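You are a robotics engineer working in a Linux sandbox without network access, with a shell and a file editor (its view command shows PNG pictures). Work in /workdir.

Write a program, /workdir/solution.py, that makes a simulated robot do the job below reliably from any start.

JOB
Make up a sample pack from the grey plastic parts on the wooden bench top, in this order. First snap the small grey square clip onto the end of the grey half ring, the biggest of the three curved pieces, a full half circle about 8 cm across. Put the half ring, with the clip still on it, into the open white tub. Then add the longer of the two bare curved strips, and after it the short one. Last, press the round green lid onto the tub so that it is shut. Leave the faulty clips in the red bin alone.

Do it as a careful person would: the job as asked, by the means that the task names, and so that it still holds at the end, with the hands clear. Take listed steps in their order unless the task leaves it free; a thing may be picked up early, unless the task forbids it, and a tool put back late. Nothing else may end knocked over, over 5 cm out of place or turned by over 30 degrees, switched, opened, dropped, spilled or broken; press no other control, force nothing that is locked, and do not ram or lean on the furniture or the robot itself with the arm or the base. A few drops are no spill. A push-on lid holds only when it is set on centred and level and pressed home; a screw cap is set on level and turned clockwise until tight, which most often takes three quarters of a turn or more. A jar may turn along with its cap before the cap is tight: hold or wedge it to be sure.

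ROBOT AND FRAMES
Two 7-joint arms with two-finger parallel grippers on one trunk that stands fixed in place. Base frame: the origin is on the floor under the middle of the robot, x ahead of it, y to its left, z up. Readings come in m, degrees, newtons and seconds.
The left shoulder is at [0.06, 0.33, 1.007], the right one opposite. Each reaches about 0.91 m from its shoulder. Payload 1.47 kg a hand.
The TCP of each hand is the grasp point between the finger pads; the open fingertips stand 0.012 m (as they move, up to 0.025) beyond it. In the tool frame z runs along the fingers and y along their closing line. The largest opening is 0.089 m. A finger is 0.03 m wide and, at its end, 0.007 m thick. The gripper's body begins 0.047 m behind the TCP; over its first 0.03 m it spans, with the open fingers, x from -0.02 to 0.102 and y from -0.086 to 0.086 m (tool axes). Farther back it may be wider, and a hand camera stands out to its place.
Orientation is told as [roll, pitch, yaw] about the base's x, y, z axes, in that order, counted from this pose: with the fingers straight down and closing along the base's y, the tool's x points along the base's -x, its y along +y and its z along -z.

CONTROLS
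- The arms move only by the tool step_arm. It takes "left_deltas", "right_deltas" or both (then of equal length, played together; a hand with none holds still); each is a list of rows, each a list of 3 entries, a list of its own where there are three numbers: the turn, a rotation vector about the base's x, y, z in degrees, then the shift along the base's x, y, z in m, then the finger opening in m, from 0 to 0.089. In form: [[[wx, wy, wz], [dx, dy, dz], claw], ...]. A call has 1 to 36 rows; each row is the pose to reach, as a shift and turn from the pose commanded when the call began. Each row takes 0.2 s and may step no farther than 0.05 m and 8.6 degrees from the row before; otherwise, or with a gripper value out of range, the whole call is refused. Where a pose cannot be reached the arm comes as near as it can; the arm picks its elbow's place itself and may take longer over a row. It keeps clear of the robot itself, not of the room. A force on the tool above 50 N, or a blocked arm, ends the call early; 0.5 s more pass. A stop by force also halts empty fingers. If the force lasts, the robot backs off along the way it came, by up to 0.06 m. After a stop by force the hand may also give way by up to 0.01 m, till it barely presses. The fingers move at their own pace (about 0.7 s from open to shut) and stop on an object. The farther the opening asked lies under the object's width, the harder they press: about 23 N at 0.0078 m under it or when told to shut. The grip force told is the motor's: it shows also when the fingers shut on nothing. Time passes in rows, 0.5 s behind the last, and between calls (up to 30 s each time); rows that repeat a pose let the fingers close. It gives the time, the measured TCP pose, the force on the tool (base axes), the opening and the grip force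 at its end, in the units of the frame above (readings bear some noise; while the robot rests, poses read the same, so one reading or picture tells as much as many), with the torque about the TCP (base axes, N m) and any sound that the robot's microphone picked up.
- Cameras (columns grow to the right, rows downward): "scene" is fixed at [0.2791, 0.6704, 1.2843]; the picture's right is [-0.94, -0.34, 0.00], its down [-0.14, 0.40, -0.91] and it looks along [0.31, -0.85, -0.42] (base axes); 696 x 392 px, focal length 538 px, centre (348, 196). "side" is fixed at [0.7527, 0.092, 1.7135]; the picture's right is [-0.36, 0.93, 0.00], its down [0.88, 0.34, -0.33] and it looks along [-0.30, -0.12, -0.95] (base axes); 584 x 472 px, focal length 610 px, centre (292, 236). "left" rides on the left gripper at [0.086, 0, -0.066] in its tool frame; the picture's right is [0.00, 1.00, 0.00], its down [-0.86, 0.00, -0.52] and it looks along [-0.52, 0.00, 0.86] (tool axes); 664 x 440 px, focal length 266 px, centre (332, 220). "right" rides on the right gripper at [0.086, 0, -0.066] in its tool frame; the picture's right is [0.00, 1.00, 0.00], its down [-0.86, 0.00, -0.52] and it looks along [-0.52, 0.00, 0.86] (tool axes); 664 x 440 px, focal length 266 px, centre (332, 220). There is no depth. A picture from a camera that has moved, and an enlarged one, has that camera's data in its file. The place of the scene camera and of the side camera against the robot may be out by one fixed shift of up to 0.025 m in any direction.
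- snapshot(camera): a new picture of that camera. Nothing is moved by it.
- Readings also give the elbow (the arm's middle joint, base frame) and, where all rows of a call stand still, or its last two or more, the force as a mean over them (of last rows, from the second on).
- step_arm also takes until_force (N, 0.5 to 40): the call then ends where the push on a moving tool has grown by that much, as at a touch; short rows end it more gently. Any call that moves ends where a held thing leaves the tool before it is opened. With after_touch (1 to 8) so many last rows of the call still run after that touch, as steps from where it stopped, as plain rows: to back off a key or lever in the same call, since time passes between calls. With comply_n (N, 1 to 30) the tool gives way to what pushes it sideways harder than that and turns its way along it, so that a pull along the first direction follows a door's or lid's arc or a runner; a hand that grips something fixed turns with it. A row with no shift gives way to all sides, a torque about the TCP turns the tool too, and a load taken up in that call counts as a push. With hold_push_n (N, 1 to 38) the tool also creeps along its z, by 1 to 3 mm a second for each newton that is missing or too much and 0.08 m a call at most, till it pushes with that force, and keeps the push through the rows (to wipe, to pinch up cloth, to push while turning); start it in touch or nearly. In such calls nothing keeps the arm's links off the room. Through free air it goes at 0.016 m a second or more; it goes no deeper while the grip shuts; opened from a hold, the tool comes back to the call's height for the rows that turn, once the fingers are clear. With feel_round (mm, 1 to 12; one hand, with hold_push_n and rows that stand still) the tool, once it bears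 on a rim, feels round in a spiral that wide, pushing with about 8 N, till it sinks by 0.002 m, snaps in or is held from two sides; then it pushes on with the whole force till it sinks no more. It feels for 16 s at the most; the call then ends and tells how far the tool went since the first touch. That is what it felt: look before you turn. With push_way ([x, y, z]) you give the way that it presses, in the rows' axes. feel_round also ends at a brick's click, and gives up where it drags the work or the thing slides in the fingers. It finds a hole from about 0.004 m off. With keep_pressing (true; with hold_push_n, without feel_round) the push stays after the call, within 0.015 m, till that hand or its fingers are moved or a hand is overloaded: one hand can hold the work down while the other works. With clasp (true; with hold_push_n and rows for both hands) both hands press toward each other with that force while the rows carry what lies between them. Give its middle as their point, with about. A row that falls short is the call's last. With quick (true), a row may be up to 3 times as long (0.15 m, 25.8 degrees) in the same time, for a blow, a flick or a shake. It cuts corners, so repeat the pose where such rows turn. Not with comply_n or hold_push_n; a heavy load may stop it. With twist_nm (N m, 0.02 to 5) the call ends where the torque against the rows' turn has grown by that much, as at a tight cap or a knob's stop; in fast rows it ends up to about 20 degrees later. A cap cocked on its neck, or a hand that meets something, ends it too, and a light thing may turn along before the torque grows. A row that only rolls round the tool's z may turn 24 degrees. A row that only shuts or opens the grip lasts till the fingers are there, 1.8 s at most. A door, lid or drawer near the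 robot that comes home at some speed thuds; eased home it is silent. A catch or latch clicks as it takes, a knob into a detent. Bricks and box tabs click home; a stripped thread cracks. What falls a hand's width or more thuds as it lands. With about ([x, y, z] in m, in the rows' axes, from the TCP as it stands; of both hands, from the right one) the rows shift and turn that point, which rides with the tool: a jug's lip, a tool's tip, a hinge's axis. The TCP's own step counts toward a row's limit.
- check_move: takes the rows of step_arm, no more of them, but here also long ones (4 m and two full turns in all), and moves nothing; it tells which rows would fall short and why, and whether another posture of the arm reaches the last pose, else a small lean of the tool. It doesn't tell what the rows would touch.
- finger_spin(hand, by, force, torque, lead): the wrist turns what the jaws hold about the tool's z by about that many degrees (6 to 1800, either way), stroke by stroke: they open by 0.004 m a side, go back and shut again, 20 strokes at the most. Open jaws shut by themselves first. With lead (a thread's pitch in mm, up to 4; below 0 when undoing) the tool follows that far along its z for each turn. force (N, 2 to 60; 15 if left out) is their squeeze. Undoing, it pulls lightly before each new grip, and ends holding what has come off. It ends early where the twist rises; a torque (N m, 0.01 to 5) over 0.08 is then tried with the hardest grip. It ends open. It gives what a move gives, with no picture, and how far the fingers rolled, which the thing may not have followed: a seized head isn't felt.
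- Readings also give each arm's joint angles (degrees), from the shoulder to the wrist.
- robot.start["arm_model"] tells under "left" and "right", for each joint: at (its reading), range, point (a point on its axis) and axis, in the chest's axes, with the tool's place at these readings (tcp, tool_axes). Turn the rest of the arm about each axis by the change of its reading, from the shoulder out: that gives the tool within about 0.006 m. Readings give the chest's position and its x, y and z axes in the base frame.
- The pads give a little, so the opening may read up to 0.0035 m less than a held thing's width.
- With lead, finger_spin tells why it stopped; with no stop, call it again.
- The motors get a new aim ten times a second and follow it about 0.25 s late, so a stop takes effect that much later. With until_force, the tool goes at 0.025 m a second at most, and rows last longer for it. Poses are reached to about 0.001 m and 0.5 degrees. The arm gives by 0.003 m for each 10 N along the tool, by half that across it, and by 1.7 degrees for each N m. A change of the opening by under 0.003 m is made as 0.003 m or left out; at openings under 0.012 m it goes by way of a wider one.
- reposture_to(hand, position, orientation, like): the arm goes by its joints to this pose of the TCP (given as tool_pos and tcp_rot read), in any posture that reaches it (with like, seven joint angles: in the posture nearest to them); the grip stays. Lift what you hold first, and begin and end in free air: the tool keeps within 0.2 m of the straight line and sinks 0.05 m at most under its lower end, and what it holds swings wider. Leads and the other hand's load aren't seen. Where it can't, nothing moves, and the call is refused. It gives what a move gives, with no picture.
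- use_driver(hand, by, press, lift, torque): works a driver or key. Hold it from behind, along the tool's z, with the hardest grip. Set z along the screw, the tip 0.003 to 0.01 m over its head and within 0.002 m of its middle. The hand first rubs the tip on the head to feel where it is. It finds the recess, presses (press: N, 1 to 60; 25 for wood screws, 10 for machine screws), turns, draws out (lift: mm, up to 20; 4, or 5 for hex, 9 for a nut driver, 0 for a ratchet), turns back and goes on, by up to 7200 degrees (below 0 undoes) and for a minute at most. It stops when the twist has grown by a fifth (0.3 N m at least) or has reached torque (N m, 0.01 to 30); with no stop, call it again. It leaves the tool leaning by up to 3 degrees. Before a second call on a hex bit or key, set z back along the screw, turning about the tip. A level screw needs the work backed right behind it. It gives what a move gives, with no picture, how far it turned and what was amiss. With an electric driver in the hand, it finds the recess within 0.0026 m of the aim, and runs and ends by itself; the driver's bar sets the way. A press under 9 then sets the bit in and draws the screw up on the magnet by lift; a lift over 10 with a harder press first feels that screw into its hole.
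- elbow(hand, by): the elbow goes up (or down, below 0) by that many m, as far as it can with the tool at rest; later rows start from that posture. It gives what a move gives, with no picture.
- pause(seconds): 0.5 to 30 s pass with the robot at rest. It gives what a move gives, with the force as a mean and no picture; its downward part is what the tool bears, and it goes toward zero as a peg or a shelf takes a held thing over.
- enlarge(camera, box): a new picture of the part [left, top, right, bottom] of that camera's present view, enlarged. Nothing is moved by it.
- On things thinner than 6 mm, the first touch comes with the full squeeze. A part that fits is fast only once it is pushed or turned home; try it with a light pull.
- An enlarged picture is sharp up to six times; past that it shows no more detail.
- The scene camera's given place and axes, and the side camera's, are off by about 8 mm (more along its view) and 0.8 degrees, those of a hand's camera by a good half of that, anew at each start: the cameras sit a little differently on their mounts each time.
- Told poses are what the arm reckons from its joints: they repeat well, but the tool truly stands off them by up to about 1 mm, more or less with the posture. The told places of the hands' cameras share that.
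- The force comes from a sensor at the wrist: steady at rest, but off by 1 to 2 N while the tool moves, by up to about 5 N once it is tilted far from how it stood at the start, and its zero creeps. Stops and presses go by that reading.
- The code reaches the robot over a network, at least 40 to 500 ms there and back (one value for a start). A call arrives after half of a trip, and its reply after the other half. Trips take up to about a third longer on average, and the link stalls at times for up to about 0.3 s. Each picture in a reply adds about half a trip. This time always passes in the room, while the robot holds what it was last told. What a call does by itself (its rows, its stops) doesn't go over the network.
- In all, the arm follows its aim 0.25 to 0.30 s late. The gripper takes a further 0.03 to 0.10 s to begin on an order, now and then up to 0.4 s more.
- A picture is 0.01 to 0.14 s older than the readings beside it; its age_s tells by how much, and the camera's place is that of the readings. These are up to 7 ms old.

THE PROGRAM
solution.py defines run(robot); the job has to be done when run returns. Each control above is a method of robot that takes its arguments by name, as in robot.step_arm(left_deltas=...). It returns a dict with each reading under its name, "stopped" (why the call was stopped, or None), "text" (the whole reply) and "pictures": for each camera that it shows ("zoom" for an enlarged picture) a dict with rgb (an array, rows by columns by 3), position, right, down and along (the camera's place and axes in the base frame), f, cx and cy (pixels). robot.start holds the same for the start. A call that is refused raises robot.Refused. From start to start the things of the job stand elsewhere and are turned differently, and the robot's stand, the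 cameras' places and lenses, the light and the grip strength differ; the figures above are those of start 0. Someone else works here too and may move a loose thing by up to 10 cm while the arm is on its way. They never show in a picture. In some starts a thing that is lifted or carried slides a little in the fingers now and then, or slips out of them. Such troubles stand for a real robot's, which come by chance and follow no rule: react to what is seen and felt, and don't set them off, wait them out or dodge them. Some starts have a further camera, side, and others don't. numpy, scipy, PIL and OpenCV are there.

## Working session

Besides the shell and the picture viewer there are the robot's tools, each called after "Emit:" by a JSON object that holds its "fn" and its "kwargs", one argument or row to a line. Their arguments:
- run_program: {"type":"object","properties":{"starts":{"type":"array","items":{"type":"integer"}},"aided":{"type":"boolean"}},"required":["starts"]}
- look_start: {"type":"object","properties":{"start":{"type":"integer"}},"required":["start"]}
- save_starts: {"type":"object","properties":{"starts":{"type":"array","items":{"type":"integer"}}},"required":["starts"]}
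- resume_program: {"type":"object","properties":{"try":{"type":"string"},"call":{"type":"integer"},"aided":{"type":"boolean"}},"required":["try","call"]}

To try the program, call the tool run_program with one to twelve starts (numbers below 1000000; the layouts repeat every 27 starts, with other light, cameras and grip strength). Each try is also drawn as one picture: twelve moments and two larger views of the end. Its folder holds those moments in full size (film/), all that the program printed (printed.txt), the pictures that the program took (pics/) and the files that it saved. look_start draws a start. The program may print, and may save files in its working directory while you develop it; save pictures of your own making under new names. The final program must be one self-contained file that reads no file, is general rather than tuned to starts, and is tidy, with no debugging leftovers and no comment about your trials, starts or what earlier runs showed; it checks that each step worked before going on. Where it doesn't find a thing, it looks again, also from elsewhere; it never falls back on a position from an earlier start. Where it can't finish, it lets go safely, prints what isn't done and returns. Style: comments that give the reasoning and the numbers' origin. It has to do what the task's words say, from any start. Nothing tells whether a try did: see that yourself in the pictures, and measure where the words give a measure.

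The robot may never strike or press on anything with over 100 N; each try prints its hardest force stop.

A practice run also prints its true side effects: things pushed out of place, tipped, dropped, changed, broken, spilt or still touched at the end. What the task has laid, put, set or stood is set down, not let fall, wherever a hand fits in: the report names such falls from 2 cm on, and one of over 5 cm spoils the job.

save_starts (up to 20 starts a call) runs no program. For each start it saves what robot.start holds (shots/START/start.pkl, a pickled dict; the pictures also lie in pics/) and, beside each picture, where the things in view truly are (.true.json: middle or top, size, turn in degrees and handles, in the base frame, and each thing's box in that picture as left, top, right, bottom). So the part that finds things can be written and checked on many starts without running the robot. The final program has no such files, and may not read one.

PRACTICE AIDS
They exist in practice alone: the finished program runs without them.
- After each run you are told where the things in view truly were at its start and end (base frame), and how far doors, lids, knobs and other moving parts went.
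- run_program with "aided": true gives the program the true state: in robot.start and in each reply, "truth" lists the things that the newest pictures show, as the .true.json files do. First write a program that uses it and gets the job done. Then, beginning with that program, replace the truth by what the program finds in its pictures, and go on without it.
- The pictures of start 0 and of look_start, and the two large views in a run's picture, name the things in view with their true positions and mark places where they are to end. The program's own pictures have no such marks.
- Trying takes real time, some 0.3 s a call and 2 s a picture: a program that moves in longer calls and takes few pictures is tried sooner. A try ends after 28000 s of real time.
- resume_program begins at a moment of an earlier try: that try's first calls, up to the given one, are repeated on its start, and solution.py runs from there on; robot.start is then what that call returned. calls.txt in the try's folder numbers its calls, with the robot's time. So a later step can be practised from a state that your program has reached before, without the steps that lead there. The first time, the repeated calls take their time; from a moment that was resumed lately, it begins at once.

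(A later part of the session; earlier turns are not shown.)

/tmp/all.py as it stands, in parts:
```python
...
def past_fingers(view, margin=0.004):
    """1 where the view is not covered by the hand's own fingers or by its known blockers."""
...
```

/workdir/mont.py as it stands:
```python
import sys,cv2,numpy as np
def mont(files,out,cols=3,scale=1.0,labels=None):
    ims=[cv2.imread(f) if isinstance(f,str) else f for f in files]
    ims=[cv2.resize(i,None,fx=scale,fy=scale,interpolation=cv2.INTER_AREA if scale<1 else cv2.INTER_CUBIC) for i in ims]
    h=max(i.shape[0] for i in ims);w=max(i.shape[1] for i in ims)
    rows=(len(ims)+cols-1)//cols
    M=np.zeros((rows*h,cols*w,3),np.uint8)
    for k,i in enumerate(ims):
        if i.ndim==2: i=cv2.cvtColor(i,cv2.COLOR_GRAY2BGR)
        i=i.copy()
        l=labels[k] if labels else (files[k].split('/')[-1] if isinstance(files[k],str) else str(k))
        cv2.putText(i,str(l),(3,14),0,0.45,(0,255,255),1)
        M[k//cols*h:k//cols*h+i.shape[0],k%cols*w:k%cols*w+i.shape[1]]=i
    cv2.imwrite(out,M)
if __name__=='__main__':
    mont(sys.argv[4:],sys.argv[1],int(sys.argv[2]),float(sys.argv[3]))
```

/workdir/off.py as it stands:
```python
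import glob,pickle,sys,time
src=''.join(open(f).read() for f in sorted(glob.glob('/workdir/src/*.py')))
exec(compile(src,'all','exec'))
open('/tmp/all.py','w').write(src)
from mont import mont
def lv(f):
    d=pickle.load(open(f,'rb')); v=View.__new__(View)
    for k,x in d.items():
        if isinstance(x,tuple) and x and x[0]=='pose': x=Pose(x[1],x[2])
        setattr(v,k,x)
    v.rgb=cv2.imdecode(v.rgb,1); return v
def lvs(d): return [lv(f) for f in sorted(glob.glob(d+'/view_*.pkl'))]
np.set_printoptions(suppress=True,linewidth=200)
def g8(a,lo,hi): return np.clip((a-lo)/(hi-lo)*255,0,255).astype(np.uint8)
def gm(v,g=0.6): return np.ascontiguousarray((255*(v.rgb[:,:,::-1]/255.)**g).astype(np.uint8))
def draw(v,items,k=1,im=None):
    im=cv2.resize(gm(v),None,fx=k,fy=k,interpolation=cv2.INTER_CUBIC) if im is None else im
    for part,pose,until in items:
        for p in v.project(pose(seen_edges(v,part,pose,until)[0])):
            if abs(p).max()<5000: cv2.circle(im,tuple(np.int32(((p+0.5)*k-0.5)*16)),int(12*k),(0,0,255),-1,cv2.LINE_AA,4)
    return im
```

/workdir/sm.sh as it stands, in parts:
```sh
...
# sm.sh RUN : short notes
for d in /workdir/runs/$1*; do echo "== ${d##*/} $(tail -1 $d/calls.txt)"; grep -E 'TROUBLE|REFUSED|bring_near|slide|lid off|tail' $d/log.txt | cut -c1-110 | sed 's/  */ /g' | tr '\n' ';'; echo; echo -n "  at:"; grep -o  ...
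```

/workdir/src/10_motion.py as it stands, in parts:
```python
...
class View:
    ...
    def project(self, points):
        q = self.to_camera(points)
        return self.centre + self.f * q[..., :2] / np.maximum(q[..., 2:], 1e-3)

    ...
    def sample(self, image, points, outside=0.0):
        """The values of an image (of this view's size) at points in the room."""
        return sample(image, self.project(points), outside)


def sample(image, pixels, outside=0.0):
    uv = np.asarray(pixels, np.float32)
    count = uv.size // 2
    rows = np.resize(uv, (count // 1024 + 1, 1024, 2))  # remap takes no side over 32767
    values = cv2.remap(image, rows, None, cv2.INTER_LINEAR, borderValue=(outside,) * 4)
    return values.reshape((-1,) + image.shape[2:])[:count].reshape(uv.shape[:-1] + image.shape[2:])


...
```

```bash
cd /workdir && for s in 126 127 128 129 130 131; do echo == $s; awk '/DROP/{print; w=1; next} w&&/truth (grey clip|half ring|short|long)/{print} /truth tub lid/{w=0} /\] clip [01]/{printf "%s %s; ", $1,$3}' runs/026_start$s/log.txt | awk '/DROP/{name=$0; print; next} {if (name ~ /clip/ && $0 ~ /grey clip/ || name ~ /ring/ && $0 ~ /truth half ring/ || name ~ /long/ && $0 ~ /truth long/ || name ~ /short/ && $0 ~ /truth short/) print}' | sed 's/.*\(\[[0-9]*\] \(DROP\|truth\)\)/\1/' | cut -c1-110; grep -o '^\[[0-9]*\] clip [0-9.]* ' runs/026_start$s/log.txt | tr '\n' ' ' | sed 's/clip //g' | cut -c1-260; echo; done
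```

```text
== 126
[66] DROP clip [629.2, -7.6, 939.1] [-127.2, -127.2, -0.1]
[89] truth grey clip [0.608, 0.0, 0.822] 14.0 90 [0.82, 0.824]
[52] 1.0  [56] 1.0  [60] 0.9894  [95] 0.6711  [99] 0.7632  [103] 0.4474  [134] 0.6447  [138] 0.7632  [142] 0.4474  [174] 0.6579  [178] 0.7632  [182] 0.4342  [213] 0.6447  [217] 0.7632  [221] 0.4211  [253] 0.6447  [257] 0.7632  [261] 0.4474  [292] 0.6447  [296]

== 127
[62] DROP clip [629.2, -8.1, 939.4] [127.5, 127.1, 0.0]
[85] truth grey clip [0.63, 0.012, 0.822] 178.0 90 [0.82, 0.824]
[150] DROP half ring+ [574.2, 28.5, 914.0] [111.6, -75.8, 4.1]
[176] truth half ring [0.484, 0.034, 0.825] 28.0 87 [0.819, 0.832]
[228] DROP long strip [624.4, -65.8, 939.8] [179.6, 0.3, 0.0]
[268] truth long curved strip [0.625, -0.06, 0.839] -106.0 54 [0.81, 0.869]
[43] 1.0  [47] 1.0  [52] 1.0  [56] 1.0  [91] 1.0  [95] 1.0  [99] 1.0  

== 128
[71] DROP half ring [637.3, 202.6, 938.4] [83.5, -159.4, -0.3]
[74] DROP clip [706.9, -221.2, 938.6] [-127.0, -127.5, 0.1]
[97] truth grey clip [0.649, -0.165, 0.822] -113.0 90 [0.82, 0.824]
[42] 1.0  [46] 1.0  [51] 0.9468  [55] 0.9894  [102] 0.6184  [106] 0.7128  [112] 0.7632  [116] 0.5  [122] 0.4605  [152] 0.6316  [156] 0.6809  [162] 0.7632  [166] 0.4737  [196] 0.6316  [200] 0.6702  [206] 0.7632  [210] 0.5263  [216] 0.5526  [220] 0.7632  [224] 0

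== 129
[78] DROP half ring [636.1, 150.7, 939.1] [-83.2, 159.5, -0.3]
[108] truth half ring [0.571, 0.173, 0.824] -9.0 90 [0.82, 0.827]
[167] DROP clip [707.1, -221.8, 938.7] [-127.1, -127.3, 0.3]
[197] truth grey clip [0.712, -0.213, 0.822] -57.0 90 [0.82, 0.824]
[54] 1.0  [58] 1.0  [62] 0.9894  [129] 1.0  [133] 1.0  [137] 0.8617  [143] 1.0  [147] 0.9894  [203] 0.7105  [207] 0.6489  [213] 0.7368  [217] 0.4868  [248] 0.7237  [252] 0.617  [258] 0.7632  [262] 0.3421  [294] 0.7237  [298] 0.6383  [304] 0.7632  [308] 0.3816 

== 130
[66] DROP half ring [636.5, 201.5, 939.3] [-82.9, 159.6, 0.5]
[95] truth half ring [0.586, 0.196, 0.824] -31.0 90 [0.82, 0.827]
[152] DROP clip [619.7, 1.3, 926.4] [36.6, 149.9, 59.7]
[200] truth grey clip [0.756, 0.057, 0.822] 102.0 90 [0.82, 0.824]
[43] 1.0  [47] 1.0  [51] 0.9894  [118] 1.0  [122] 1.0  [126] 1.0  [262] 0.6184  [297] 0.9868  [329] 0.9605  

== 131
[63] DROP clip [629.4, -7.8, 939.5] [127.5, 127.1, 0.0]
[86] truth grey clip [0.696, 0.003, 0.822] 131.0 90 [0.82, 0.824]
[137] DROP half ring [637.1, 203.0, 939.8] [-83.0, 159.3, 0.3]
[165] truth half ring [0.542, 0.099, 0.827] 85.0 82 [0.819, 0.835]
[274] DROP half ring+ [631.1, -91.1, 947.3] [-46.0, 171.1, -13.7]
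[312] truth half ring [0.638, -0.077, 0.829] 40.0 87 [0.823, 0.836]
[342] DROP short strip [554.5, 73.0, 939.7] [177.3, -30.8, 0.2]
[381] truth short curved strip [0.55, 0.0, 0.826] 93.0 73 [0.814, 0.837]
[44] 1.0  [48] 0.8723  [53] 1.0  [57] 1.0  [101] 1.0  [117] 0.9362  [121] 0.9894  [216] 1.0  [220] 0.9468  
```

```bash
cd /workdir && cat > t13.py <<'E'
from off import *
ims=[];names=[]
for s,n,p,w in [(126,56,None,0),(126,60,None,0),(126,95,None,0),(126,99,None,0),(126,103,None,0),(129,217,None,0),(130,297,None,0),(131,373,(0.55,0,0.824),40)]:
    if p is None:
        v=lv('runs/026_start%d/view_%03d.pkl'%(s,n)); im=gm(v)[:,112:552]
    else:
        V=[v for v in lvs('runs/026_start%d'%s) if 350<v.n<382]
        V=[v for v in V if (abs(v.project(p)-[332,220])<[290,180]).all() and v.sample(past_fingers(v),np.array([p]))[0]>0.9]
        v=min(V,key=lambda v:np.linalg.norm(v.camera.p-p)); c=np.int32(v.project(p))
        im=cv2.resize(gm(v)[c[1]-w:c[1]+w,c[0]-w:c[0]+w],(440,440),interpolation=cv2.INTER_CUBIC)
    ims.append(np.ascontiguousarray(im));names.append('%d/%d'%(s,n))
mont(ims,'v/a.png',4,0.9,names)
E
python3 t13.py
```

```text
(no output)
```

View /workdir/v/a.png

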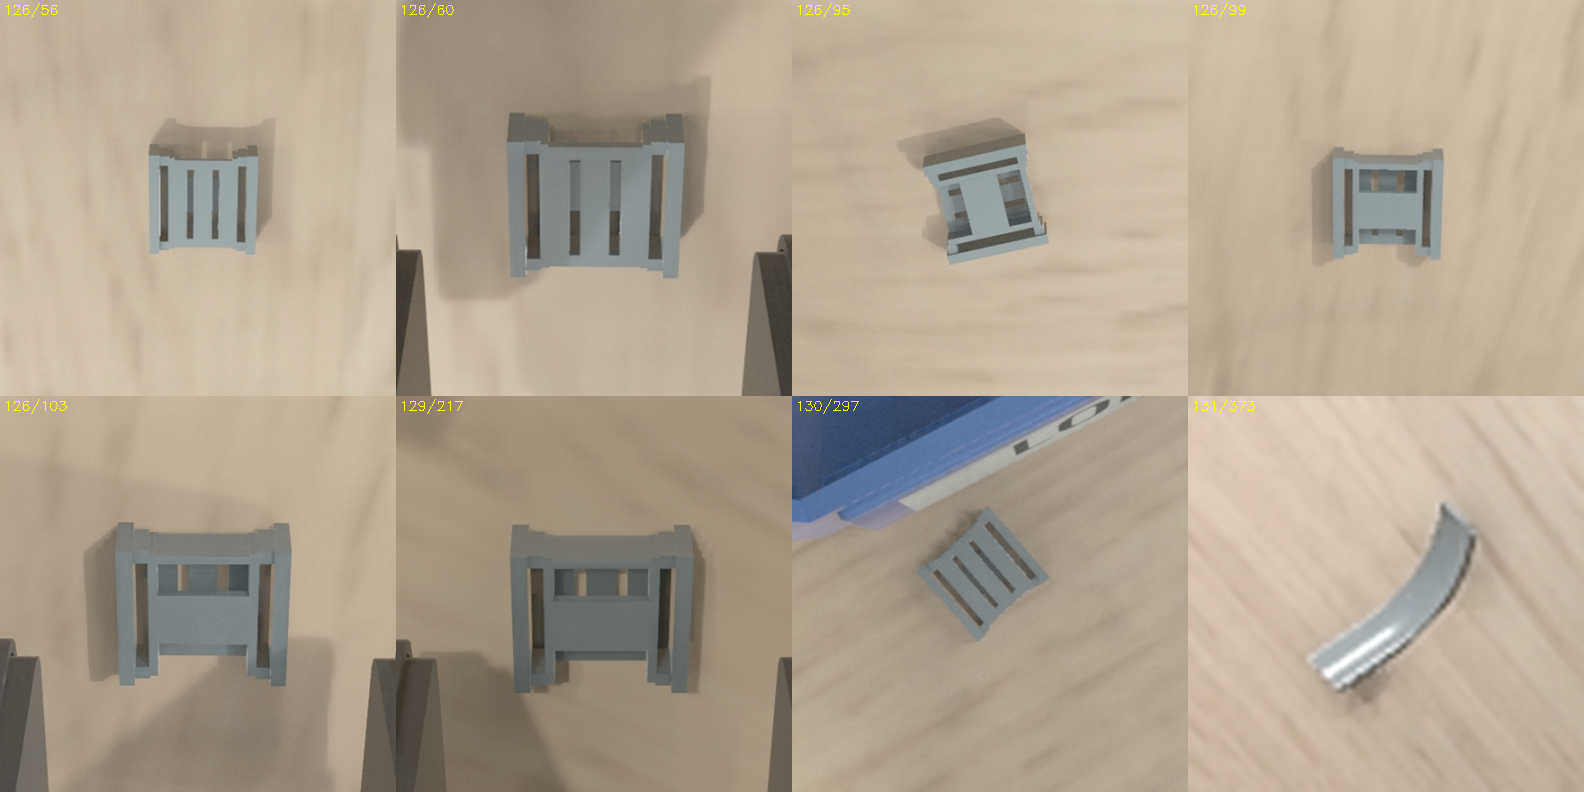

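```bash
cd /workdir && grep -E 'find clip|bring_near|TROUBLE' runs/026_start130/log.txt | tail -16 | cut -c1-120; grep -B3 "TROUBLE something" runs/026_start130/log.txt | head -9 | cut -c1-200; python3 - <<'E'
from off import *
V=[v for v in lvs('runs/026_start130') if v.n>200]
print([v.n for v in V])
E
```

```text
[204] TROUBLE the clip is no longer where it was
[228] find clip 0.7443 [757.0, 58.0, 821.4] [0.0, 0.0, 0.0]
[233] find clip 0.6636 None
[233] TROUBLE the clip is no longer where it was
[256] find clip 0.6994 [756.0, 57.0, 821.4] [0.0, 0.0, 0.0]
[261] find clip 0.6814 [757.0, 57.0, 821.4] [0.0, 0.0, 0.0]
[262] bring_near clip left -0.005 0.02
[265] TROUBLE something is in the hand's way
[291] find clip 0.9838 [759.0, 57.0, 821.4] [0.0, 0.0, 0.0]
[296] find clip 0.9818 [761.0, 58.0, 821.4] [0.0, 0.0, 0.0]
[297] bring_near clip left -0.005 0.02
[299] TROUBLE something is in the hand's way
[323] find clip 0.9818 [760.0, 57.0, 821.4] [0.0, 0.0, 0.0]
[328] find clip 0.9979 [762.0, 57.0, 821.4] [0.0, 0.0, 0.0]
[329] bring_near clip left -0.005 0.02
[331] TROUBLE something is in the hand's way
   #263 t437 step_  l [0.7187, 0.0726, 0.9431] [17.8, 8.8, -136.6] F[0.3, -1.1, -0.3] op0.0255/0 q[48, 40, -39, 78, 32, 50, 46]  
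   #264 t440 step_  l [0.7397, 0.0604, 0.943] [0.3, -15.1, -77.6] F[0.8, -0.4, 0.0] op0.0255/0 q[29, 60, -35, 37, 44, 82, 110]  
   #265 t444 step_ {'until_force': 5.0} l [0.7492, 0.0566, 0.8847] [-0.2, -14.9, -77.6] F[0.4, -0.5, -0.3] op0.0255/0 q[28, 65, -33, 36, 44, 78, 109] STOP stopped in row 3 (left hand): the force on th
[265] TROUBLE something is in the hand's way
--
[297] bring_near clip left -0.005 0.02
   #298 t496 step_  l [0.7564, 0.0566, 0.943] [-0.1, -14.8, 12.4] F[0.4, -0.6, 0.2] op0.0255/0 q[31, 57, -20, 39, 9, 72, -147]  
   #299 t498 step_ {'until_force': 5.0} l [0.7573, 0.0573, 0.9157] [-0.1, -14.8, 12.5] F[0.1, -0.8, 0.8] op0.0255/0 q[33, 57, -23, 45, 11, 67, -148] STOP stopped in row 2 (left hand): the force on the
[299] TROUBLE something is in the hand's way
[204, 211, 212, 215, 216, 219, 220, 223, 224, 227, 228, 233, 239, 240, 243, 244, 247, 248, 251, 252, 255, 256, 261, 262, 274, 275, 278, 279, 282, 283, 286, 287, 290, 291, 296, 297, 306, 307, 310, 311, 314, 315, 318, 319, 322, 323, 328, 329]
```

```bash
cd /workdir && cat mk.sh && wc -l src/*.py && cat src/10_motion.py
```

```text
#!/bin/bash
# mk.sh [RUN CALL] : development build, optionally replaying an earlier try up to a call
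cd /workdir; cat src/*.py > solution.py
A=""; [ -n "$1" ] && A=", '$(ls -d /workdir/runs/$1* | head -1)', $2"
printf "\n_run = run\ndef run(robot):\n    _run(Tape(robot$A))\n" >> solution.py
python3 -c "import ast;ast.parse(open('solution.py').read())"
  306 src/10_motion.py
  168 src/20_bench.py
  213 src/30_parts.py
  111 src/40_find.py
  103 src/50_model.py
  108 src/60_grips.py
  325 src/70_worker.py
  484 src/80_job.py
   23 src/85_run.py
  122 src/90_dev.py
 1963 total
import functools
import itertools

import cv2
import numpy as np
from scipy.optimize import least_squares
from scipy.spatial.transform import Rotation
from scipy.stats import siegelslopes

HANDS = ("left", "right")
SIDE = {"left": 1.0, "right": -1.0}
OTHER = {"left": "right", "right": "left"}
EX, EY, EZ = np.eye(3)
DOWN = np.diag([-1.0, 1.0, -1.0])  # tool axes at orientation [0, 0, 0]
WIDE = 0.089                       # largest opening
TIP = 0.0252                       # nearly shut fingertips beyond the TCP (data sheet: 0.025)


class Trouble(Exception):
    """A step did not work out; whoever catches this looks again or gives up."""


def unit(v):
    return np.asarray(v, float) / np.linalg.norm(v)


def turn(axis, degrees):
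    return Rotation.from_rotvec(unit(axis) * degrees, degrees=True).as_matrix()


def rotvec(R):
    return Rotation.from_matrix(R).as_rotvec(degrees=True)


def from_rotvec(w):
    return Rotation.from_rotvec(w, degrees=True).as_matrix()


def wrap(degrees):
    return (degrees + 180.0) % 360.0 - 180.0


def heading(v):
    return float(np.degrees(np.arctan2(v[1], v[0])))


def level(degrees):
    """The horizontal unit vector with this heading."""
    return np.array([np.cos(np.radians(degrees)), np.sin(np.radians(degrees)), 0.0])


def circle(radius, count):
    a = np.linspace(0.0, 2.0 * np.pi, count, endpoint=False)
    return radius * np.column_stack([np.cos(a), np.sin(a), 0.0 * a])


def downward(yaw, pitch=0.0):
    """Fingers down, the hand's camera looking along yaw; pitch swings the fingers that way."""
    return turn(EZ, yaw) @ turn(EY, -pitch) @ DOWN


class Pose:
    """A rigid placement: pose(points) maps points out of its frame, a * b chains two."""

    def __init__(self, p=(0.0, 0.0, 0.0), R=np.eye(3)):
        self.p, self.R = np.array(p, float), np.array(R, float)

    def __call__(self, points):
        return np.asarray(points, float) @ self.R.T + self.p

    def __mul__(self, other):
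        return Pose(self(other.p), self.R @ other.R)

    def inv(self):
        return Pose(-self.R.T @ self.p, self.R.T)

    def shifted(self, d):
        return Pose(self.p + d, self.R)

    def near(self, other, metres, degrees):
        return (np.linalg.norm(self.p - other.p) < metres
                and np.linalg.norm(rotvec(self.R @ other.R.T)) < degrees)

    def nudged(self, x):
        """Shifted by x[:3] (mm) and turned by x[3:] (degrees), both in its own axes."""
        return self * Pose(np.asarray(x[:3]) / 1000.0, from_rotvec(x[3:]))


def camera_pose(picture):
    axes = np.column_stack([picture["right"], picture["down"], picture["along"]])
    return Pose(picture["position"], Rotation.from_matrix(axes).as_matrix())


class Arm:
    """Reach and wrist roll of one arm, from the link lengths in the robot's arm model."""

    def __init__(self, start, hand):
        model = start["arm_model"][hand]
        joints = np.array(model["point"])
        self.side = SIDE[hand]
        self.shoulder = np.array(start["chest position"]) + joints[0]
        self.span = np.linalg.norm(joints[3] - joints[0]) + np.linalg.norm(joints[5] - joints[3])
        back = np.array(model["tool_axes"])[2]
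        to_wrist = joints[5] - np.array(model["tcp"])
        self.behind = -to_wrist @ back
        self.aside = np.linalg.norm(to_wrist + self.behind * back)

    def shoulder_in_tool(self, pose):
        return pose.inv()(self.shoulder) + self.behind * EZ

    def spare(self, pose):
        """Reach left over at this pose; the wrist joint can sit anywhere round the tool's axis."""
        s = self.shoulder_in_tool(pose)
        return self.span - np.hypot(np.hypot(s[0], s[1]) - self.aside, s[2])

    def roll(self, pose):
        """About what the last joint reads at this pose; it stops at +-175 degrees."""
        return wrap(180.0 + self.side * heading(self.shoulder_in_tool(pose)))

    def headroom(self, pose):
        """How far the wrist keeps from the bench's two ends, where a lamp and a fan stand as tall.

        The hands' cameras look down and cannot map those, so both corners are kept out of.
        """
        x, y, _ = pose.p - self.behind * pose.R[:, 2]
        return max(0.56 - x, 0.28 - y) if self.side > 0.0 else max(0.66 - x, 0.36 + y)

    def ease(self, pose):
        """Below 0 where the arm cannot take the pose; a degree of roll counts as a millimetre."""
        return min(self.spare(pose) - 0.004, (162.0 - abs(self.roll(pose))) / 1000.0,
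                   0.004 + 0.25 * self.headroom(pose))

    def posture(self, pose):
        """Joint angles that say "elbow up, arm toward its wrist, last joint within its range"."""
        wrist = pose.p - self.behind * pose.R[:, 2]
        return [-self.side * heading(wrist - self.shoulder), 25.0, 0.0, 90.0, 0.0, 60.0,
                float(np.clip(self.roll(pose), -160.0, 160.0))]


class View:
    """A hand camera's picture and where it was taken (camera: x right, y down, z along the view)."""

    def __init__(self, picture, hand, tool, mount, opening):
        self.rgb = np.asarray(picture["rgb"])
        self.f = picture["f"]
        # OpenCV counts from a pixel's middle, the camera's data from its corner.
        self.centre = np.array([picture["cx"], picture["cy"]]) - 0.5
        self.hand, self.tool, self.opening = hand, tool, opening
        self.blockers = []  # the corners of anything besides its own fingers that is in the way
        self.remount(mount)

    def remount(self, mount):
        self.mount = mount
        self.camera = self.tool * mount
        self.to_camera = self.camera.inv()

    def project(self, points):
        q = self.to_camera(points)
        return self.centre + self.f * q[..., :2] / np.maximum(q[..., 2:], 1e-3)

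    def rays(self, pixels):
        xy = (np.asarray(pixels, float) - self.centre) / self.f
        return np.concatenate([xy, np.ones_like(xy[..., :1])], -1) @ self.camera.R.T

    def on_plane(self, pixels, z):
        d = self.rays(pixels)
        return self.camera.p + d * ((z - self.camera.p[2]) / d[..., 2:])

    def sample(self, image, points, outside=0.0):
        """The values of an image (of this view's size) at points in the room."""
        return sample(image, self.project(points), outside)


def sample(image, pixels, outside=0.0):
    uv = np.asarray(pixels, np.float32)
    count = uv.size // 2
    rows = np.resize(uv, (count // 1024 + 1, 1024, 2))  # remap takes no side over 32767
    values = cv2.remap(image, rows, None, cv2.INTER_LINEAR, borderValue=(outside,) * 4)
    return values.reshape((-1,) + image.shape[2:])[:count].reshape(uv.shape[:-1] + image.shape[2:])


class Rig:
    """The robot with its latest readings, moved by absolute poses."""

    def __init__(self, robot):
        self.robot = robot
        self.now = dict(robot.start)
        self.arm = {h: Arm(robot.start, h) for h in HANDS}
        self.claw = {h: min(WIDE, self.opening(h)) for h in HANDS}
        self.lens = robot.start["pictures"]
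        self.mount = {h: self.pose(h).inv() * camera_pose(self.lens[h]) for h in HANDS}
        self.still = True
        self.sounds = []
        self.held = {}  # hand: (thing, its pose in the tool's frame)
        self.lost = {}  # thing: where it was when it slipped out of the fingers

    def call(self, control, **arguments):
        debug_drop(self, control, arguments)  #DEV
        reply = getattr(self.robot, control)(**arguments)
        self.now.update(reply)
        self.still = control in ("pause", "snapshot", "enlarge")
        self.sounds += [line for line in reply["text"].splitlines() if line.startswith("heard")]
        debug_call(self, control, arguments, reply)  #DEV
        self.check_holds()
        return reply

    def check_holds(self):
        """Empty fingers read 0; the thinnest thing held, a strip's bulge, keeps them 3 mm apart."""
        for hand, (thing, grip) in list(self.held.items()):
            if self.opening(hand) < 0.001:
                del self.held[hand]
                self.lost[thing] = (self.pose(hand) * grip)(thing.middle)
                raise Trouble(f"the {thing.name} is not in the fingers")

    def pose(self, hand):
        R = Rotation.from_euler("xyz", self.now[hand + "_tcp_rot"], degrees=True).as_matrix()
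        return Pose(self.now[hand + "_tool_pos"], R @ DOWN)

    def opening(self, hand):
        return self.now[hand + "_opening"]

    def joints(self, hand):
        return self.now[hand + "_joint angles"]

    def force(self, hand):
        return np.array(self.now[hand + "_wrist_force"])

    def heard_snap(self):
        """Whether something has snapped home since this was last asked."""
        sounds, self.sounds = " ".join(self.sounds), []
        return "snap" in sounds or "click" in sounds

    def rest(self):
        """Lets the arms settle: the reading at a move's end can be a millimetre short."""
        if not self.still:
            self.call("pause", seconds=0.5)

    def move(self, goals, step=0.04, hold=0, **options):
        """Moves hands along straight lines to {hand: pose}; true if nothing stopped them."""
        ways = {h: (rotvec(goal.R @ self.pose(h).R.T), goal.p - self.pose(h).p)
                for h, goal in goals.items()}
        rows = int(np.ceil(max(max(np.linalg.norm(d) / step, np.linalg.norm(w) / 8.0, 1.0)
                               for w, d in ways.values())))
        for first in range(0, rows, 36 - hold):  # a call takes 36 rows
            shares = [k / rows for k in range(1, min(36 - hold, rows - first) + 1)]
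            shares += shares[-1:] * (hold if first + len(shares) == rows else 0)
            deltas = {h + "_deltas": [[(w * s).tolist(), (d * s).tolist(), self.claw[h]]
                                      for s in shares] for h, (w, d) in ways.items()}
            if self.call("step_arm", **deltas, **options)["stopped"]:
                return False
        return True

    def travel(self, hand, goal):
        """Goes through free air, rolling the way round that keeps the last joint off its stops."""
        now = self.pose(hand)
        spin = SIDE[hand] * (self.joints(hand)[6] - self.arm[hand].roll(goal))
        if abs(spin) > 120.0:
            self.go(hand, Pose((now.p + goal.p) / 2.0, now.R @ turn(EZ, spin / 2.0)))
        self.go(hand, goal)
        # The elbow is straight where its joint reads about 23 degrees.
        if not self.pose(hand).near(goal, 0.02, 6.0) or self.joints(hand)[3] < 25.0:
            self.unwind(hand, goal)

    def unwind(self, hand, goal):
        """Goes to a pose by the joints, which gets an arm out of a corner it has wound itself into."""
        angles = Rotation.from_matrix(goal.R @ DOWN).as_euler("xyz", degrees=True)
        self.call("reposture_to", hand=hand, position=goal.p.tolist(),
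                  orientation=angles.tolist(), like=self.arm[hand].posture(goal))

    def settle(self, hand, goal):
        """Gets closer than the millimetre to which one move is good, by asking for the rest."""
        for _ in range(3):
            if not self.go(hand, goal, hold=3, step=0.01) or self.pose(hand).near(goal, 0.0004, 0.6):
                break

    def go(self, hand, goal, **options):
        return self.move({hand: goal}, **options)

    def shift(self, hand, d, **options):
        return self.go(hand, self.pose(hand).shifted(d), **options)

    def grip(self, hand, opening):
        self.claw[hand] = float(np.clip(opening, 0.0, WIDE))
        self.call("step_arm", **{hand + "_deltas": [[[0, 0, 0], [0, 0, 0], self.claw[hand]]] * 2})

    def view(self, hand, picture=None):
        """The hand's camera where it is now; without a new picture it is only good to aim with."""
        return View(picture or self.lens[hand], hand, self.pose(hand), self.mount[hand], self.opening(hand))

    def look(self, hand):
        self.rest()
        view = self.view(hand, self.call("snapshot", camera=hand)["pictures"][hand])
        debug_view(view)  #DEV
        return view

    def zoom(self, hand, point, times=6.0):
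        """An enlarged picture round a point in the room."""
        self.rest()
        whole = self.view(hand)
        size = np.array(whole.rgb.shape[1::-1])
        half = size / times / 2.0
        middle = np.clip(whole.project(point), half, size - half)
        box = np.round(np.concatenate([middle - half, middle + half])).astype(int).tolist()
        view = self.view(hand, self.call("enlarge", camera=hand, box=box)["pictures"]["zoom"])
        debug_view(view)  #DEV
        return view
```

```bash
cd /workdir && cat src/20_bench.py src/30_parts.py
```

```text
# ---------------------------------------------------------------- the bench and the cameras

def hand_boxes(opening):
    """The gripper as boxes (low corner, high corner) in its tool frame, measured in pictures."""
    gap, out = opening / 2.0, TIP - 0.012 * (opening / WIDE) ** 3  # open fingers stand further back
    boxes = [((-0.026, -0.053, -0.155), (0.026, 0.053, -0.048)),   # body
             ((-0.057, -0.030, -0.123), (-0.026, 0.030, -0.082)),  # motor
             ((0.070, -0.016, -0.102), (0.110, 0.016, -0.064))]    # camera
    for x, y0, y1, z0, z1 in ((0.016, 0.0, 0.0065, 0.0, 0.041),    # pad
                              (0.009, 0.0, 0.013, 0.009, 0.044),   # its carrier
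                              (0.014, 0.0, 0.020, 0.044, 0.050),   # links, widening upward
                              (0.014, 0.0, 0.028, 0.050, 0.057),
                              (0.007, 0.0, 0.040, 0.057, 0.060),
                              (0.007, 0.0, 0.052, 0.060, 0.075)):
        y1 = min(gap + y1, 0.086)
        boxes += [((-x, gap + y0, out - z1), (x, y1, out - z0)),
                  ((-x, -y1, out - z1), (x, -gap - y0, out - z0))]
    return boxes


def corners(box):
    return np.array([[box[i][0], box[j][1], box[k][2]] for i in (0, 1) for j in (0, 1) for k in (0, 1)])


@functools.lru_cache
def hand_points(opening):
    """Points every 4 mm along the edges of the gripper's boxes."""
    return np.concatenate([np.linspace(a, b, int(np.abs(a - b).max() / 0.004) + 2)
                           for box in hand_boxes(opening)
                           for a, b in itertools.combinations(corners(box), 2) if np.sum(a != b) == 1])


def hand_hulls(tool, opening, margin):
    return [tool(corners((np.add(low, -margin), np.add(high, margin)))) for low, high in hand_boxes(opening)]


def fill_hull(mask, pixels):
    hull = cv2.convexHull(np.clip(pixels, -5000, 5000).astype(np.float32))
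    cv2.fillConvexPoly(mask, np.round(hull * 16).astype(np.int32), 1, shift=4)


def past_fingers(view, margin=0.004):
    """1 where the view is not covered by the hand's own fingers or by its known blockers."""
    mask = np.zeros(view.rgb.shape[:2], np.uint8)
    for points in hand_hulls(view.tool, view.opening, margin)[3:] + view.blockers:
        if view.to_camera(points)[:, 2].max() > 0.0:
            fill_hull(mask, view.project(points))
    return 1.0 - mask.astype(np.float32)


def shades(view):
    """Brightness, red against blue, and green against both, as logarithms.

    A shadow or the exposure moves only the first, and a colour cast only adds a constant.
    """
    if not hasattr(view, "shades"):
        r, g, b = cv2.split(np.log(cv2.GaussianBlur(view.rgb.astype(np.float32), (0, 0), 0.6) + 6.0))
        view.shades = cv2.merge([(r + g + b) / 3.0, r - b, g - (r + b) / 2.0])
    return view.shades


class Grid:
    """A raster on a level plane: rows run along x, columns along y."""

    def __init__(self, low, high, cell):
        self.low, self.cell = np.array(low[:2], float), cell
        self.shape = tuple(np.round((np.array(high[:2]) - self.low) / cell).astype(int))

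    def points(self, z):
        i, j = np.indices(self.shape)
        return np.dstack([self.low[0] + i * self.cell, self.low[1] + j * self.cell,
                          np.full(self.shape, z)])

    def point(self, index, z):
        return np.append(self.low + np.asarray(index) * self.cell, z)

    def pixels(self, points):
        """Column and row, as OpenCV wants them."""
        return ((np.asarray(points)[..., :2] - self.low) / self.cell)[..., ::-1]


AHEAD = ((0.35, -0.60), (1.05, 0.60))  # what the two arms can reach in front of the robot


def wood_colour(views):
    """The commonest warm colour in these views: the bench top's, under this light and camera."""
    colours = np.concatenate([shades(v)[::3, ::3].reshape(-1, 3) for v in views])
    colours = colours[(colours[:, 0] > np.percentile(colours[:, 0], 40)), 1:]
    counts, warm, green = np.histogram2d(*colours.T, bins=(55, 30), range=((0.1, 1.2), (-0.3, 0.3)))
    counts = cv2.GaussianBlur(counts, (0, 0), 1.5) * np.clip(warm[:-1, None] / 0.4, 0.0, 1.0) ** 3
    i, j = np.unravel_index(counts.argmax(), counts.shape)
    return np.array([warm[i], green[j]]) + 0.01


def woodness(view, wood):
    """1 where the view shows bare wood, lit or shaded."""
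    off = cv2.GaussianBlur(shades(view), (0, 0), 0.8)[..., 1:] - wood
    return ((np.abs(off[..., 0]) < 0.13) & (np.abs(off[..., 1]) < 0.08)) * past_fingers(view)


def grain(view, wood, points, blur):
    """The wood's grain as seen on a plane, evened out in brightness, and where it is seen."""
    bare = view.sample(woodness(view, wood), points) > 0.99
    light = view.sample(shades(view), points)[..., 0]
    weight = bare.astype(np.float32)

    def smooth(sigma):
        return cv2.GaussianBlur(light * weight, (0, 0), sigma) / (
            cv2.GaussianBlur(weight, (0, 0), sigma) + 1e-4)

    # Clipping keeps the edges of the arms' moving shadows from outweighing the grain.
    return np.clip(smooth(blur) - smooth(4.0 * blur), -0.03, 0.03) * weight, bare


def grain_matches(views, wood, z, search):
    """Patches of grain found in two views each: (first view, second view, pixels, pixels)."""
    grid, half = Grid(*AHEAD, 0.001), 20
    points = grid.points(z)
    flat = [grain(v, wood[v.hand], points, 1.0) for v in views]
    matches = []
    for a in range(len(views)):
        for b in range(a):
            share = cv2.blur((flat[a][1] & flat[b][1]).astype(np.float32), (2 * half + 1,) * 2)
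            here, there, reach = [], [], half + search
            for i in range(reach, grid.shape[0] - reach, 30):
                for j in range(reach, grid.shape[1] - reach, 30):
                    if share[i, j] < 0.9:
                        continue
                    score = cv2.matchTemplate(flat[b][0][i - reach:i + reach + 1, j - reach:j + reach + 1],
                                              flat[a][0][i - half:i + half + 1, j - half:j + half + 1],
                                              cv2.TM_CCOEFF_NORMED)
                    m, n = np.unravel_index(score.argmax(), score.shape)
                    if score[m, n] < 0.55 or not (0 < m < 2 * search and 0 < n < 2 * search):
                        continue
                    here.append(points[i, j])
                    there.append(grid.point((i + m - search + crest(score[m - 1:m + 2, n]),
                                             j + n - search + crest(score[m, n - 1:n + 2])), z))
            if here:
                matches.append((a, b, views[a].project(np.array(here)), views[b].project(np.array(there))))
    return matches


def crest(three):
    """Where a parabola through three values peaks, counted from the middle one."""
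    return 0.5 * (three[0] - three[2]) / np.minimum(three[0] - 2.0 * three[1] + three[2], -1e-9)


def calibrate(views, wood, z):
    """Finds both cameras' true mounts: all views must show the same grain at the bench's height."""
    told, x = {v.hand: v.mount for v in views}, np.zeros(12)

    def misfit(x):
        for v in views:
            v.remount(told[v.hand].nudged(x[:6] if v.hand == "left" else x[6:]))
        # Two arms' poses agree less well than two poses of one arm, so such pairs count less.
        gaps = [(views[a].on_plane(p, z) - views[b].on_plane(q, z))[:, :2].ravel()
                * (2500.0 if views[a].hand == views[b].hand else 1500.0) for a, b, p, q in matches]
        return np.concatenate(gaps + [x / np.tile([5.0, 5.0, 5.0, 0.5, 0.5, 0.5], 2)])

    for search in (18, 4):
        matches = grain_matches(views, wood, z, search)
        x = least_squares(misfit, x, loss="soft_l1").x
        x = least_squares(misfit, x, loss="cauchy").x
        misfit(x)
    r = misfit(x)[:-12]; log('calib', sum(len(m[2]) for m in matches), np.median(np.abs(r)) / 2.5, np.round(x, 1).tolist())  #DEV
    return {v.hand: v.mount for v in views}


# ---------------------------------------------------------------- the grey parts, seen closely

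class Strip:
    """A curved strip with a straight tail, standing on edge; sizes measured in enlarged pictures.

    Its frame lies at the tail's root, half way up: x runs out along the tail, y toward the middle
    of the curve. A strip that lies on its other edge has its z pointing down.
    """
    TAIL, HIGH = 0.0125, 0.0074
    POST = 0.002  # as an obstacle, every thing is a set of round posts with this radius
    SECTION = np.array([(-0.70, 3.25), (-0.35, 3.70), (0.45, 3.70), (0.70, 3.30)]) / 1000.0  # (y, z)

    def __init__(self, name, radius, arc):
        self.name, self.radius, self.arc = name, radius, arc
        self.length = radius * np.radians(arc)
        self.centre = np.array([0.0, radius, 0.0])
        self.halfway = (self.length - self.TAIL) / 2.0
        self.middle = self.stations(self.halfway)[0][0]
        self.posts = self.stations(np.arange(-self.TAIL, self.length, 0.002))[0]

    def stations(self, s):
        """Points at these lengths along the curve (below 0: on the tail), with tangents and normals."""
        s = np.atleast_1d(np.asarray(s, float))
        a = np.maximum(s, 0.0) / self.radius
        along = np.column_stack([np.cos(a), -np.sin(a), 0.0 * a])
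        inward = np.column_stack([np.sin(a), np.cos(a), 0.0 * a])
        return self.centre - self.radius * inward - np.minimum(s, 0.0)[:, None] * EX, along, inward

    def frame(self, s):
        """A frame like the strip's own, moved along it to this station."""
        point, along, inward = [v[0] for v in self.stations(s)]
        return Pose(point, np.column_stack([along, inward, EZ]))

    def twins(self, pose):
        """Lying on its other edge it covers nearly the same curve, but with the tail at the far end."""
        middle = self.frame(self.halfway)
        return [pose, pose * middle * Pose(R=turn(EY, 180.0)) * middle.inv()]

    def edges(self, eye, until=None):
        """Points on its outline as seen from eye, and the outline's direction at each."""
        s = np.arange(0.0005 - self.TAIL, self.length if until is None else until, 0.001)
        points, along, inward = self.stations(s)
        y, z = np.concatenate([self.SECTION, self.SECTION * (1, -1)]).T
        rim = points[:, None] + inward[:, None] * y[:, None] + EZ * z[:, None]
        across = np.einsum("skc,sc->sk", rim, np.cross(along, points - eye))
        sides = [rim[np.arange(len(s)), pick] for pick in (across.argmax(1), across.argmin(1))]
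        # The tip's far edge closes the outline; the inner face is hollowed by 0.3 mm.
        far = 0.0004 if (eye[1] < 0.0) == (eye[0] > self.TAIL) else -0.0007
        tip = [(self.TAIL, far, z) for z in np.linspace(-0.0022, 0.0022, 8)]
        if eye[0] > self.TAIL:
            tip_end = [(self.TAIL, y, -np.sign(eye[2]) * self.HIGH / 2.0) for y in (-2e-4, 0.0, 2e-4, 4e-4)]
        else:
            tip_end = np.zeros((0, 3))
        return (np.concatenate(sides + [tip, tip_end]),
                np.concatenate([along, along, np.tile(EZ, (8, 1)), np.tile(EY, (len(tip_end), 1))]))


RING = Strip("half ring", 0.0335, 180.0)
LONG = Strip("long strip", 0.0339, 97.0)
SHORT = Strip("short strip", 0.022, 66.0)


class Clip:
    """The square clip. Its frame lies in the middle of its mouth: x points out, z to the slots."""
    name, LONG, HIGH, POST = "clip", 0.0141, 0.0044, 0.010
    middle = -EX * LONG / 2.0
    posts = middle[None]
    # Edges of its left half that show from above and in front, in mm, measured in enlarged pictures.
    LINES = [((0.0, 6.09, -2.19), (0.0, 7.1, -2.19), 3),          # foot of the side rail
             ((0.0, 7.26, -1.93), (0.0, 7.26, 1.01), 3),
             ((-0.38, 4.82, -1.73), (-0.38, 5.73, -1.73), 2),      # wall beside the mouth
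             ((-0.68, 3.94, -1.42), (-0.68, 3.94, 0.81), 3),
             ((-0.76, 0.51, 1.09), (-0.76, 3.45, 1.09), 4),        # lip of the slotted plate
             ((-1.45, 4.92, 1.73), (-1.45, 5.48, 1.73), 2),         # outer slot
             ((-2.23, 4.62, 1.73), (-11.67, 4.62, 1.73), 8),
             ((-2.64, 1.29, 1.73), (-11.37, 1.29, 1.73), 6),         # inner slot
             ((-2.64, 2.15, 1.73), (-11.37, 2.15, 1.73), 6),
             ((-2.07, 1.57, 1.73), (-2.07, 1.88, 1.73), 2),
             ((-11.98, 1.57, 1.73), (-11.98, 1.88, 1.73), 2),
             ((-13.33, 0.51, 1.73), (-13.33, 3.45, 1.73), 4),        # closed end
             ((-14.11, 6.14, 2.19), (-14.11, 6.6, 2.19), 2)]
    # From anywhere else only the top's edges count, and those are the same from both ends.
    TOP = LINES[6:11] + [((-1.0, 7.26, 2.19), (-13.1, 7.26, 2.19), 6),
                         ((-0.76, 0.51, 1.73), (-0.76, 3.45, 1.73), 4), LINES[11]]

    def edges(self, eye, until=None):
        lines = self.LINES if eye[0] > 0.4 * eye[2] and abs(eye[1]) < 0.25 * eye[0] else self.TOP
        points = np.concatenate([np.linspace(a, b, n) for a, b, n in lines]) / 1000.0
        along = np.concatenate([np.tile(unit(np.subtract(b, a)), (n, 1)) for a, b, n in lines])
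        return np.concatenate([points, points * (1, -1, 1)]), np.concatenate([along, along])


class Round:
    """A thing like a blunt cone that reaches from low to high; its frame lies on the bench under it."""

    def __init__(self, name, foot, top, low, high):
        self.name, self.foot, self.top, self.LOW, self.HIGH, self.POST = name, foot, top, low, high, top
        self.middle, self.posts = np.zeros(3), np.zeros((1, 3))

    def outline(self, eyes, count):
        """The top's edge where the side faces away from the eye, else the foot's; and the ways out."""
        out = circle(1.0, count)
        facing = eyes @ out.T - self.foot > eyes[..., 2:] * (self.top - self.foot) / self.HIGH
        return np.where(facing[..., None], out * self.foot + EZ * self.LOW, out * self.top + EZ * self.HIGH), out

    def edges(self, eye, until=None):
        points, out = self.outline(eye, 72)
        near = points[:, 2] < self.HIGH  # there the top's edge shows as well
        return (np.concatenate([points, out[near] * self.top + EZ * self.HIGH]),
                np.cross(EZ, np.concatenate([out, out[near]])))


CLIP = Clip()
TUB = Round("tub", 0.043, 0.050, 0.0, 0.075)
LID = Round("lid", 0.055, 0.055, 0.0, 0.009)
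COVERED = Round("covered tub", 0.055, 0.055, 0.0695, 0.0785)  # from above, only its lid shows


def slopes(view, blur):
    """How brightness and warmth change across and down the picture; a step of 1 gives about 1."""
    s = cv2.GaussianBlur(shades(view)[..., :2], (0, 0), blur) * np.float32([1.0, 1.5])
    gain = 1.25 * np.hypot(blur, 1.0)
    return np.dstack([cv2.Sobel(s, -1, 1, 0, ksize=1), cv2.Sobel(s, -1, 0, 1, ksize=1)]) * np.float32(gain)


def contrast(slope, pixels, normals):
    g = sample(slope, pixels)
    return np.linalg.norm(g[..., :2] * normals[..., :1] + g[..., 2:] * normals[..., 1:], axis=-1)


def project_edges(view, points, along):
    """Edge points in the picture, and the unit normal to the edge at each."""
    pixels = view.project(points)
    d = view.project(points + 1e-4 * along) - pixels
    return pixels, np.stack([-d[..., 1], d[..., 0]], -1) / (np.linalg.norm(d, axis=-1, keepdims=True) + 1e-9)


def seen_edges(view, part, pose, until):
    points, along = part.edges(pose.inv()(view.camera.p), until)
    if isinstance(part, Round):
        seen = view.sample(past_fingers(view), pose(points)) > 0.99
        return points[seen], along[seen]
    return points, along


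def support(view, part, pose):
    """From 0 to 1: how strong the picture's edges are along a part's outline at this pose."""
    points, along = seen_edges(view, part, pose, None)
    edges = project_edges(view, pose(points), along @ pose.R.T)
    return float(np.tanh(contrast(slopes(view, 0.7), *edges) / 0.25).mean())


def best_of(views, part, pose, spans, steps, pivot=Pose(), until=None):
    """Tries a lattice of shifts (mm) and turns (degrees) about a pivot in the part's frame.

    Gives the pose whose edges lie best on edges in the pictures; the nearer one wins a tie.
    """
    axes = [np.linspace(-span, span, 2 * round(span / step) + 1) for span, step in zip(spans, steps)]
    nudges = np.stack(np.meshgrid(*axes), -1).reshape(-1, 6)
    base = pose * pivot
    p, R = base(nudges[:, :3] / 1000.0), base.R @ from_rotvec(nudges[:, 3:])
    score = -0.02 * np.sum((nudges / np.maximum(spans, 1.0)) ** 2, 1)
    for view in views:
        points, along = seen_edges(view, part, pose, until)
        if not len(points):
            continue
        points, along, slope = pivot.inv()(points), along @ pivot.R, slopes(view, 2.0)
        for k in range(0, len(p), 5000):
            turned = R[k:k + 5000].transpose(0, 2, 1)
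            edges = project_edges(view, points @ turned + p[k:k + 5000, None], along @ turned)
            score[k:k + 5000] += np.tanh(contrast(slope, *edges) / 0.25).sum(1) / max(len(points), 30)
    return Pose(p[score.argmax()], R[score.argmax()]) * pivot.inv()


def fit(views, part, pose, leeway, until=None, reaches=(7.0, 4.0, 2.5)):
    """Draws a pose onto the nearest edges; leeway (mm, degrees) says how freely each axis may move.

    Gives the pose and the share of its edge points that lie on an edge in the pictures.
    """
    maps = [slopes(v, 0.7) for v in views]
    x = np.zeros(6)
    for reach in reaches:
        steps, found = np.arange(-reach, reach + 0.1, 0.5), []
        for view, slope in zip(views, maps):
            now = pose.nudged(x)
            points, along = seen_edges(view, part, now, until)
            if not len(points):
                continue
            pixels, normals = project_edges(view, now(points), along @ now.R.T)
            profile = contrast(slope, pixels[:, None] + steps[:, None] * normals[:, None], normals[:, None])
            peak = (profile[:, 1:-1] >= profile[:, :-2]) & (profile[:, 1:-1] > profile[:, 2:])
            k = 1 + (peak * np.sqrt(profile[:, 1:-1]) / (1.0 + (steps[1:-1] / reach) ** 2)).argmax(1)
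            three = np.take_along_axis(profile, k[:, None] + [-1, 0, 1], 1).T
            offset = steps[k] + 0.5 * np.clip(crest(three), -1.0, 1.0)
            found.append((view, points, pixels + offset[:, None] * normals, normals,
                          np.clip(three[1] / 0.15 - 0.3, 0.0, 1.0) * peak.any(1)))

        if not found:
            return pose, 0.0

        def gaps(x):
            now = pose.nudged(x)
            return np.concatenate([np.sum((v.project(now(q)) - at) * n, 1) for v, q, at, n, _ in found])

        def misfit(x):
            # Stray edges lose their pull beyond a few pixels; the leeway never does.
            return np.append(weights * np.arctan(gaps(x) * 2.5 / reach) * reach / 2.5, x / leeway)

        weights = np.concatenate([f[-1] for f in found])
        x = least_squares(misfit, x).x
    return pose.nudged(x), float(np.mean((weights > 0.3) & (np.abs(gaps(x)) < 1.5)))
```

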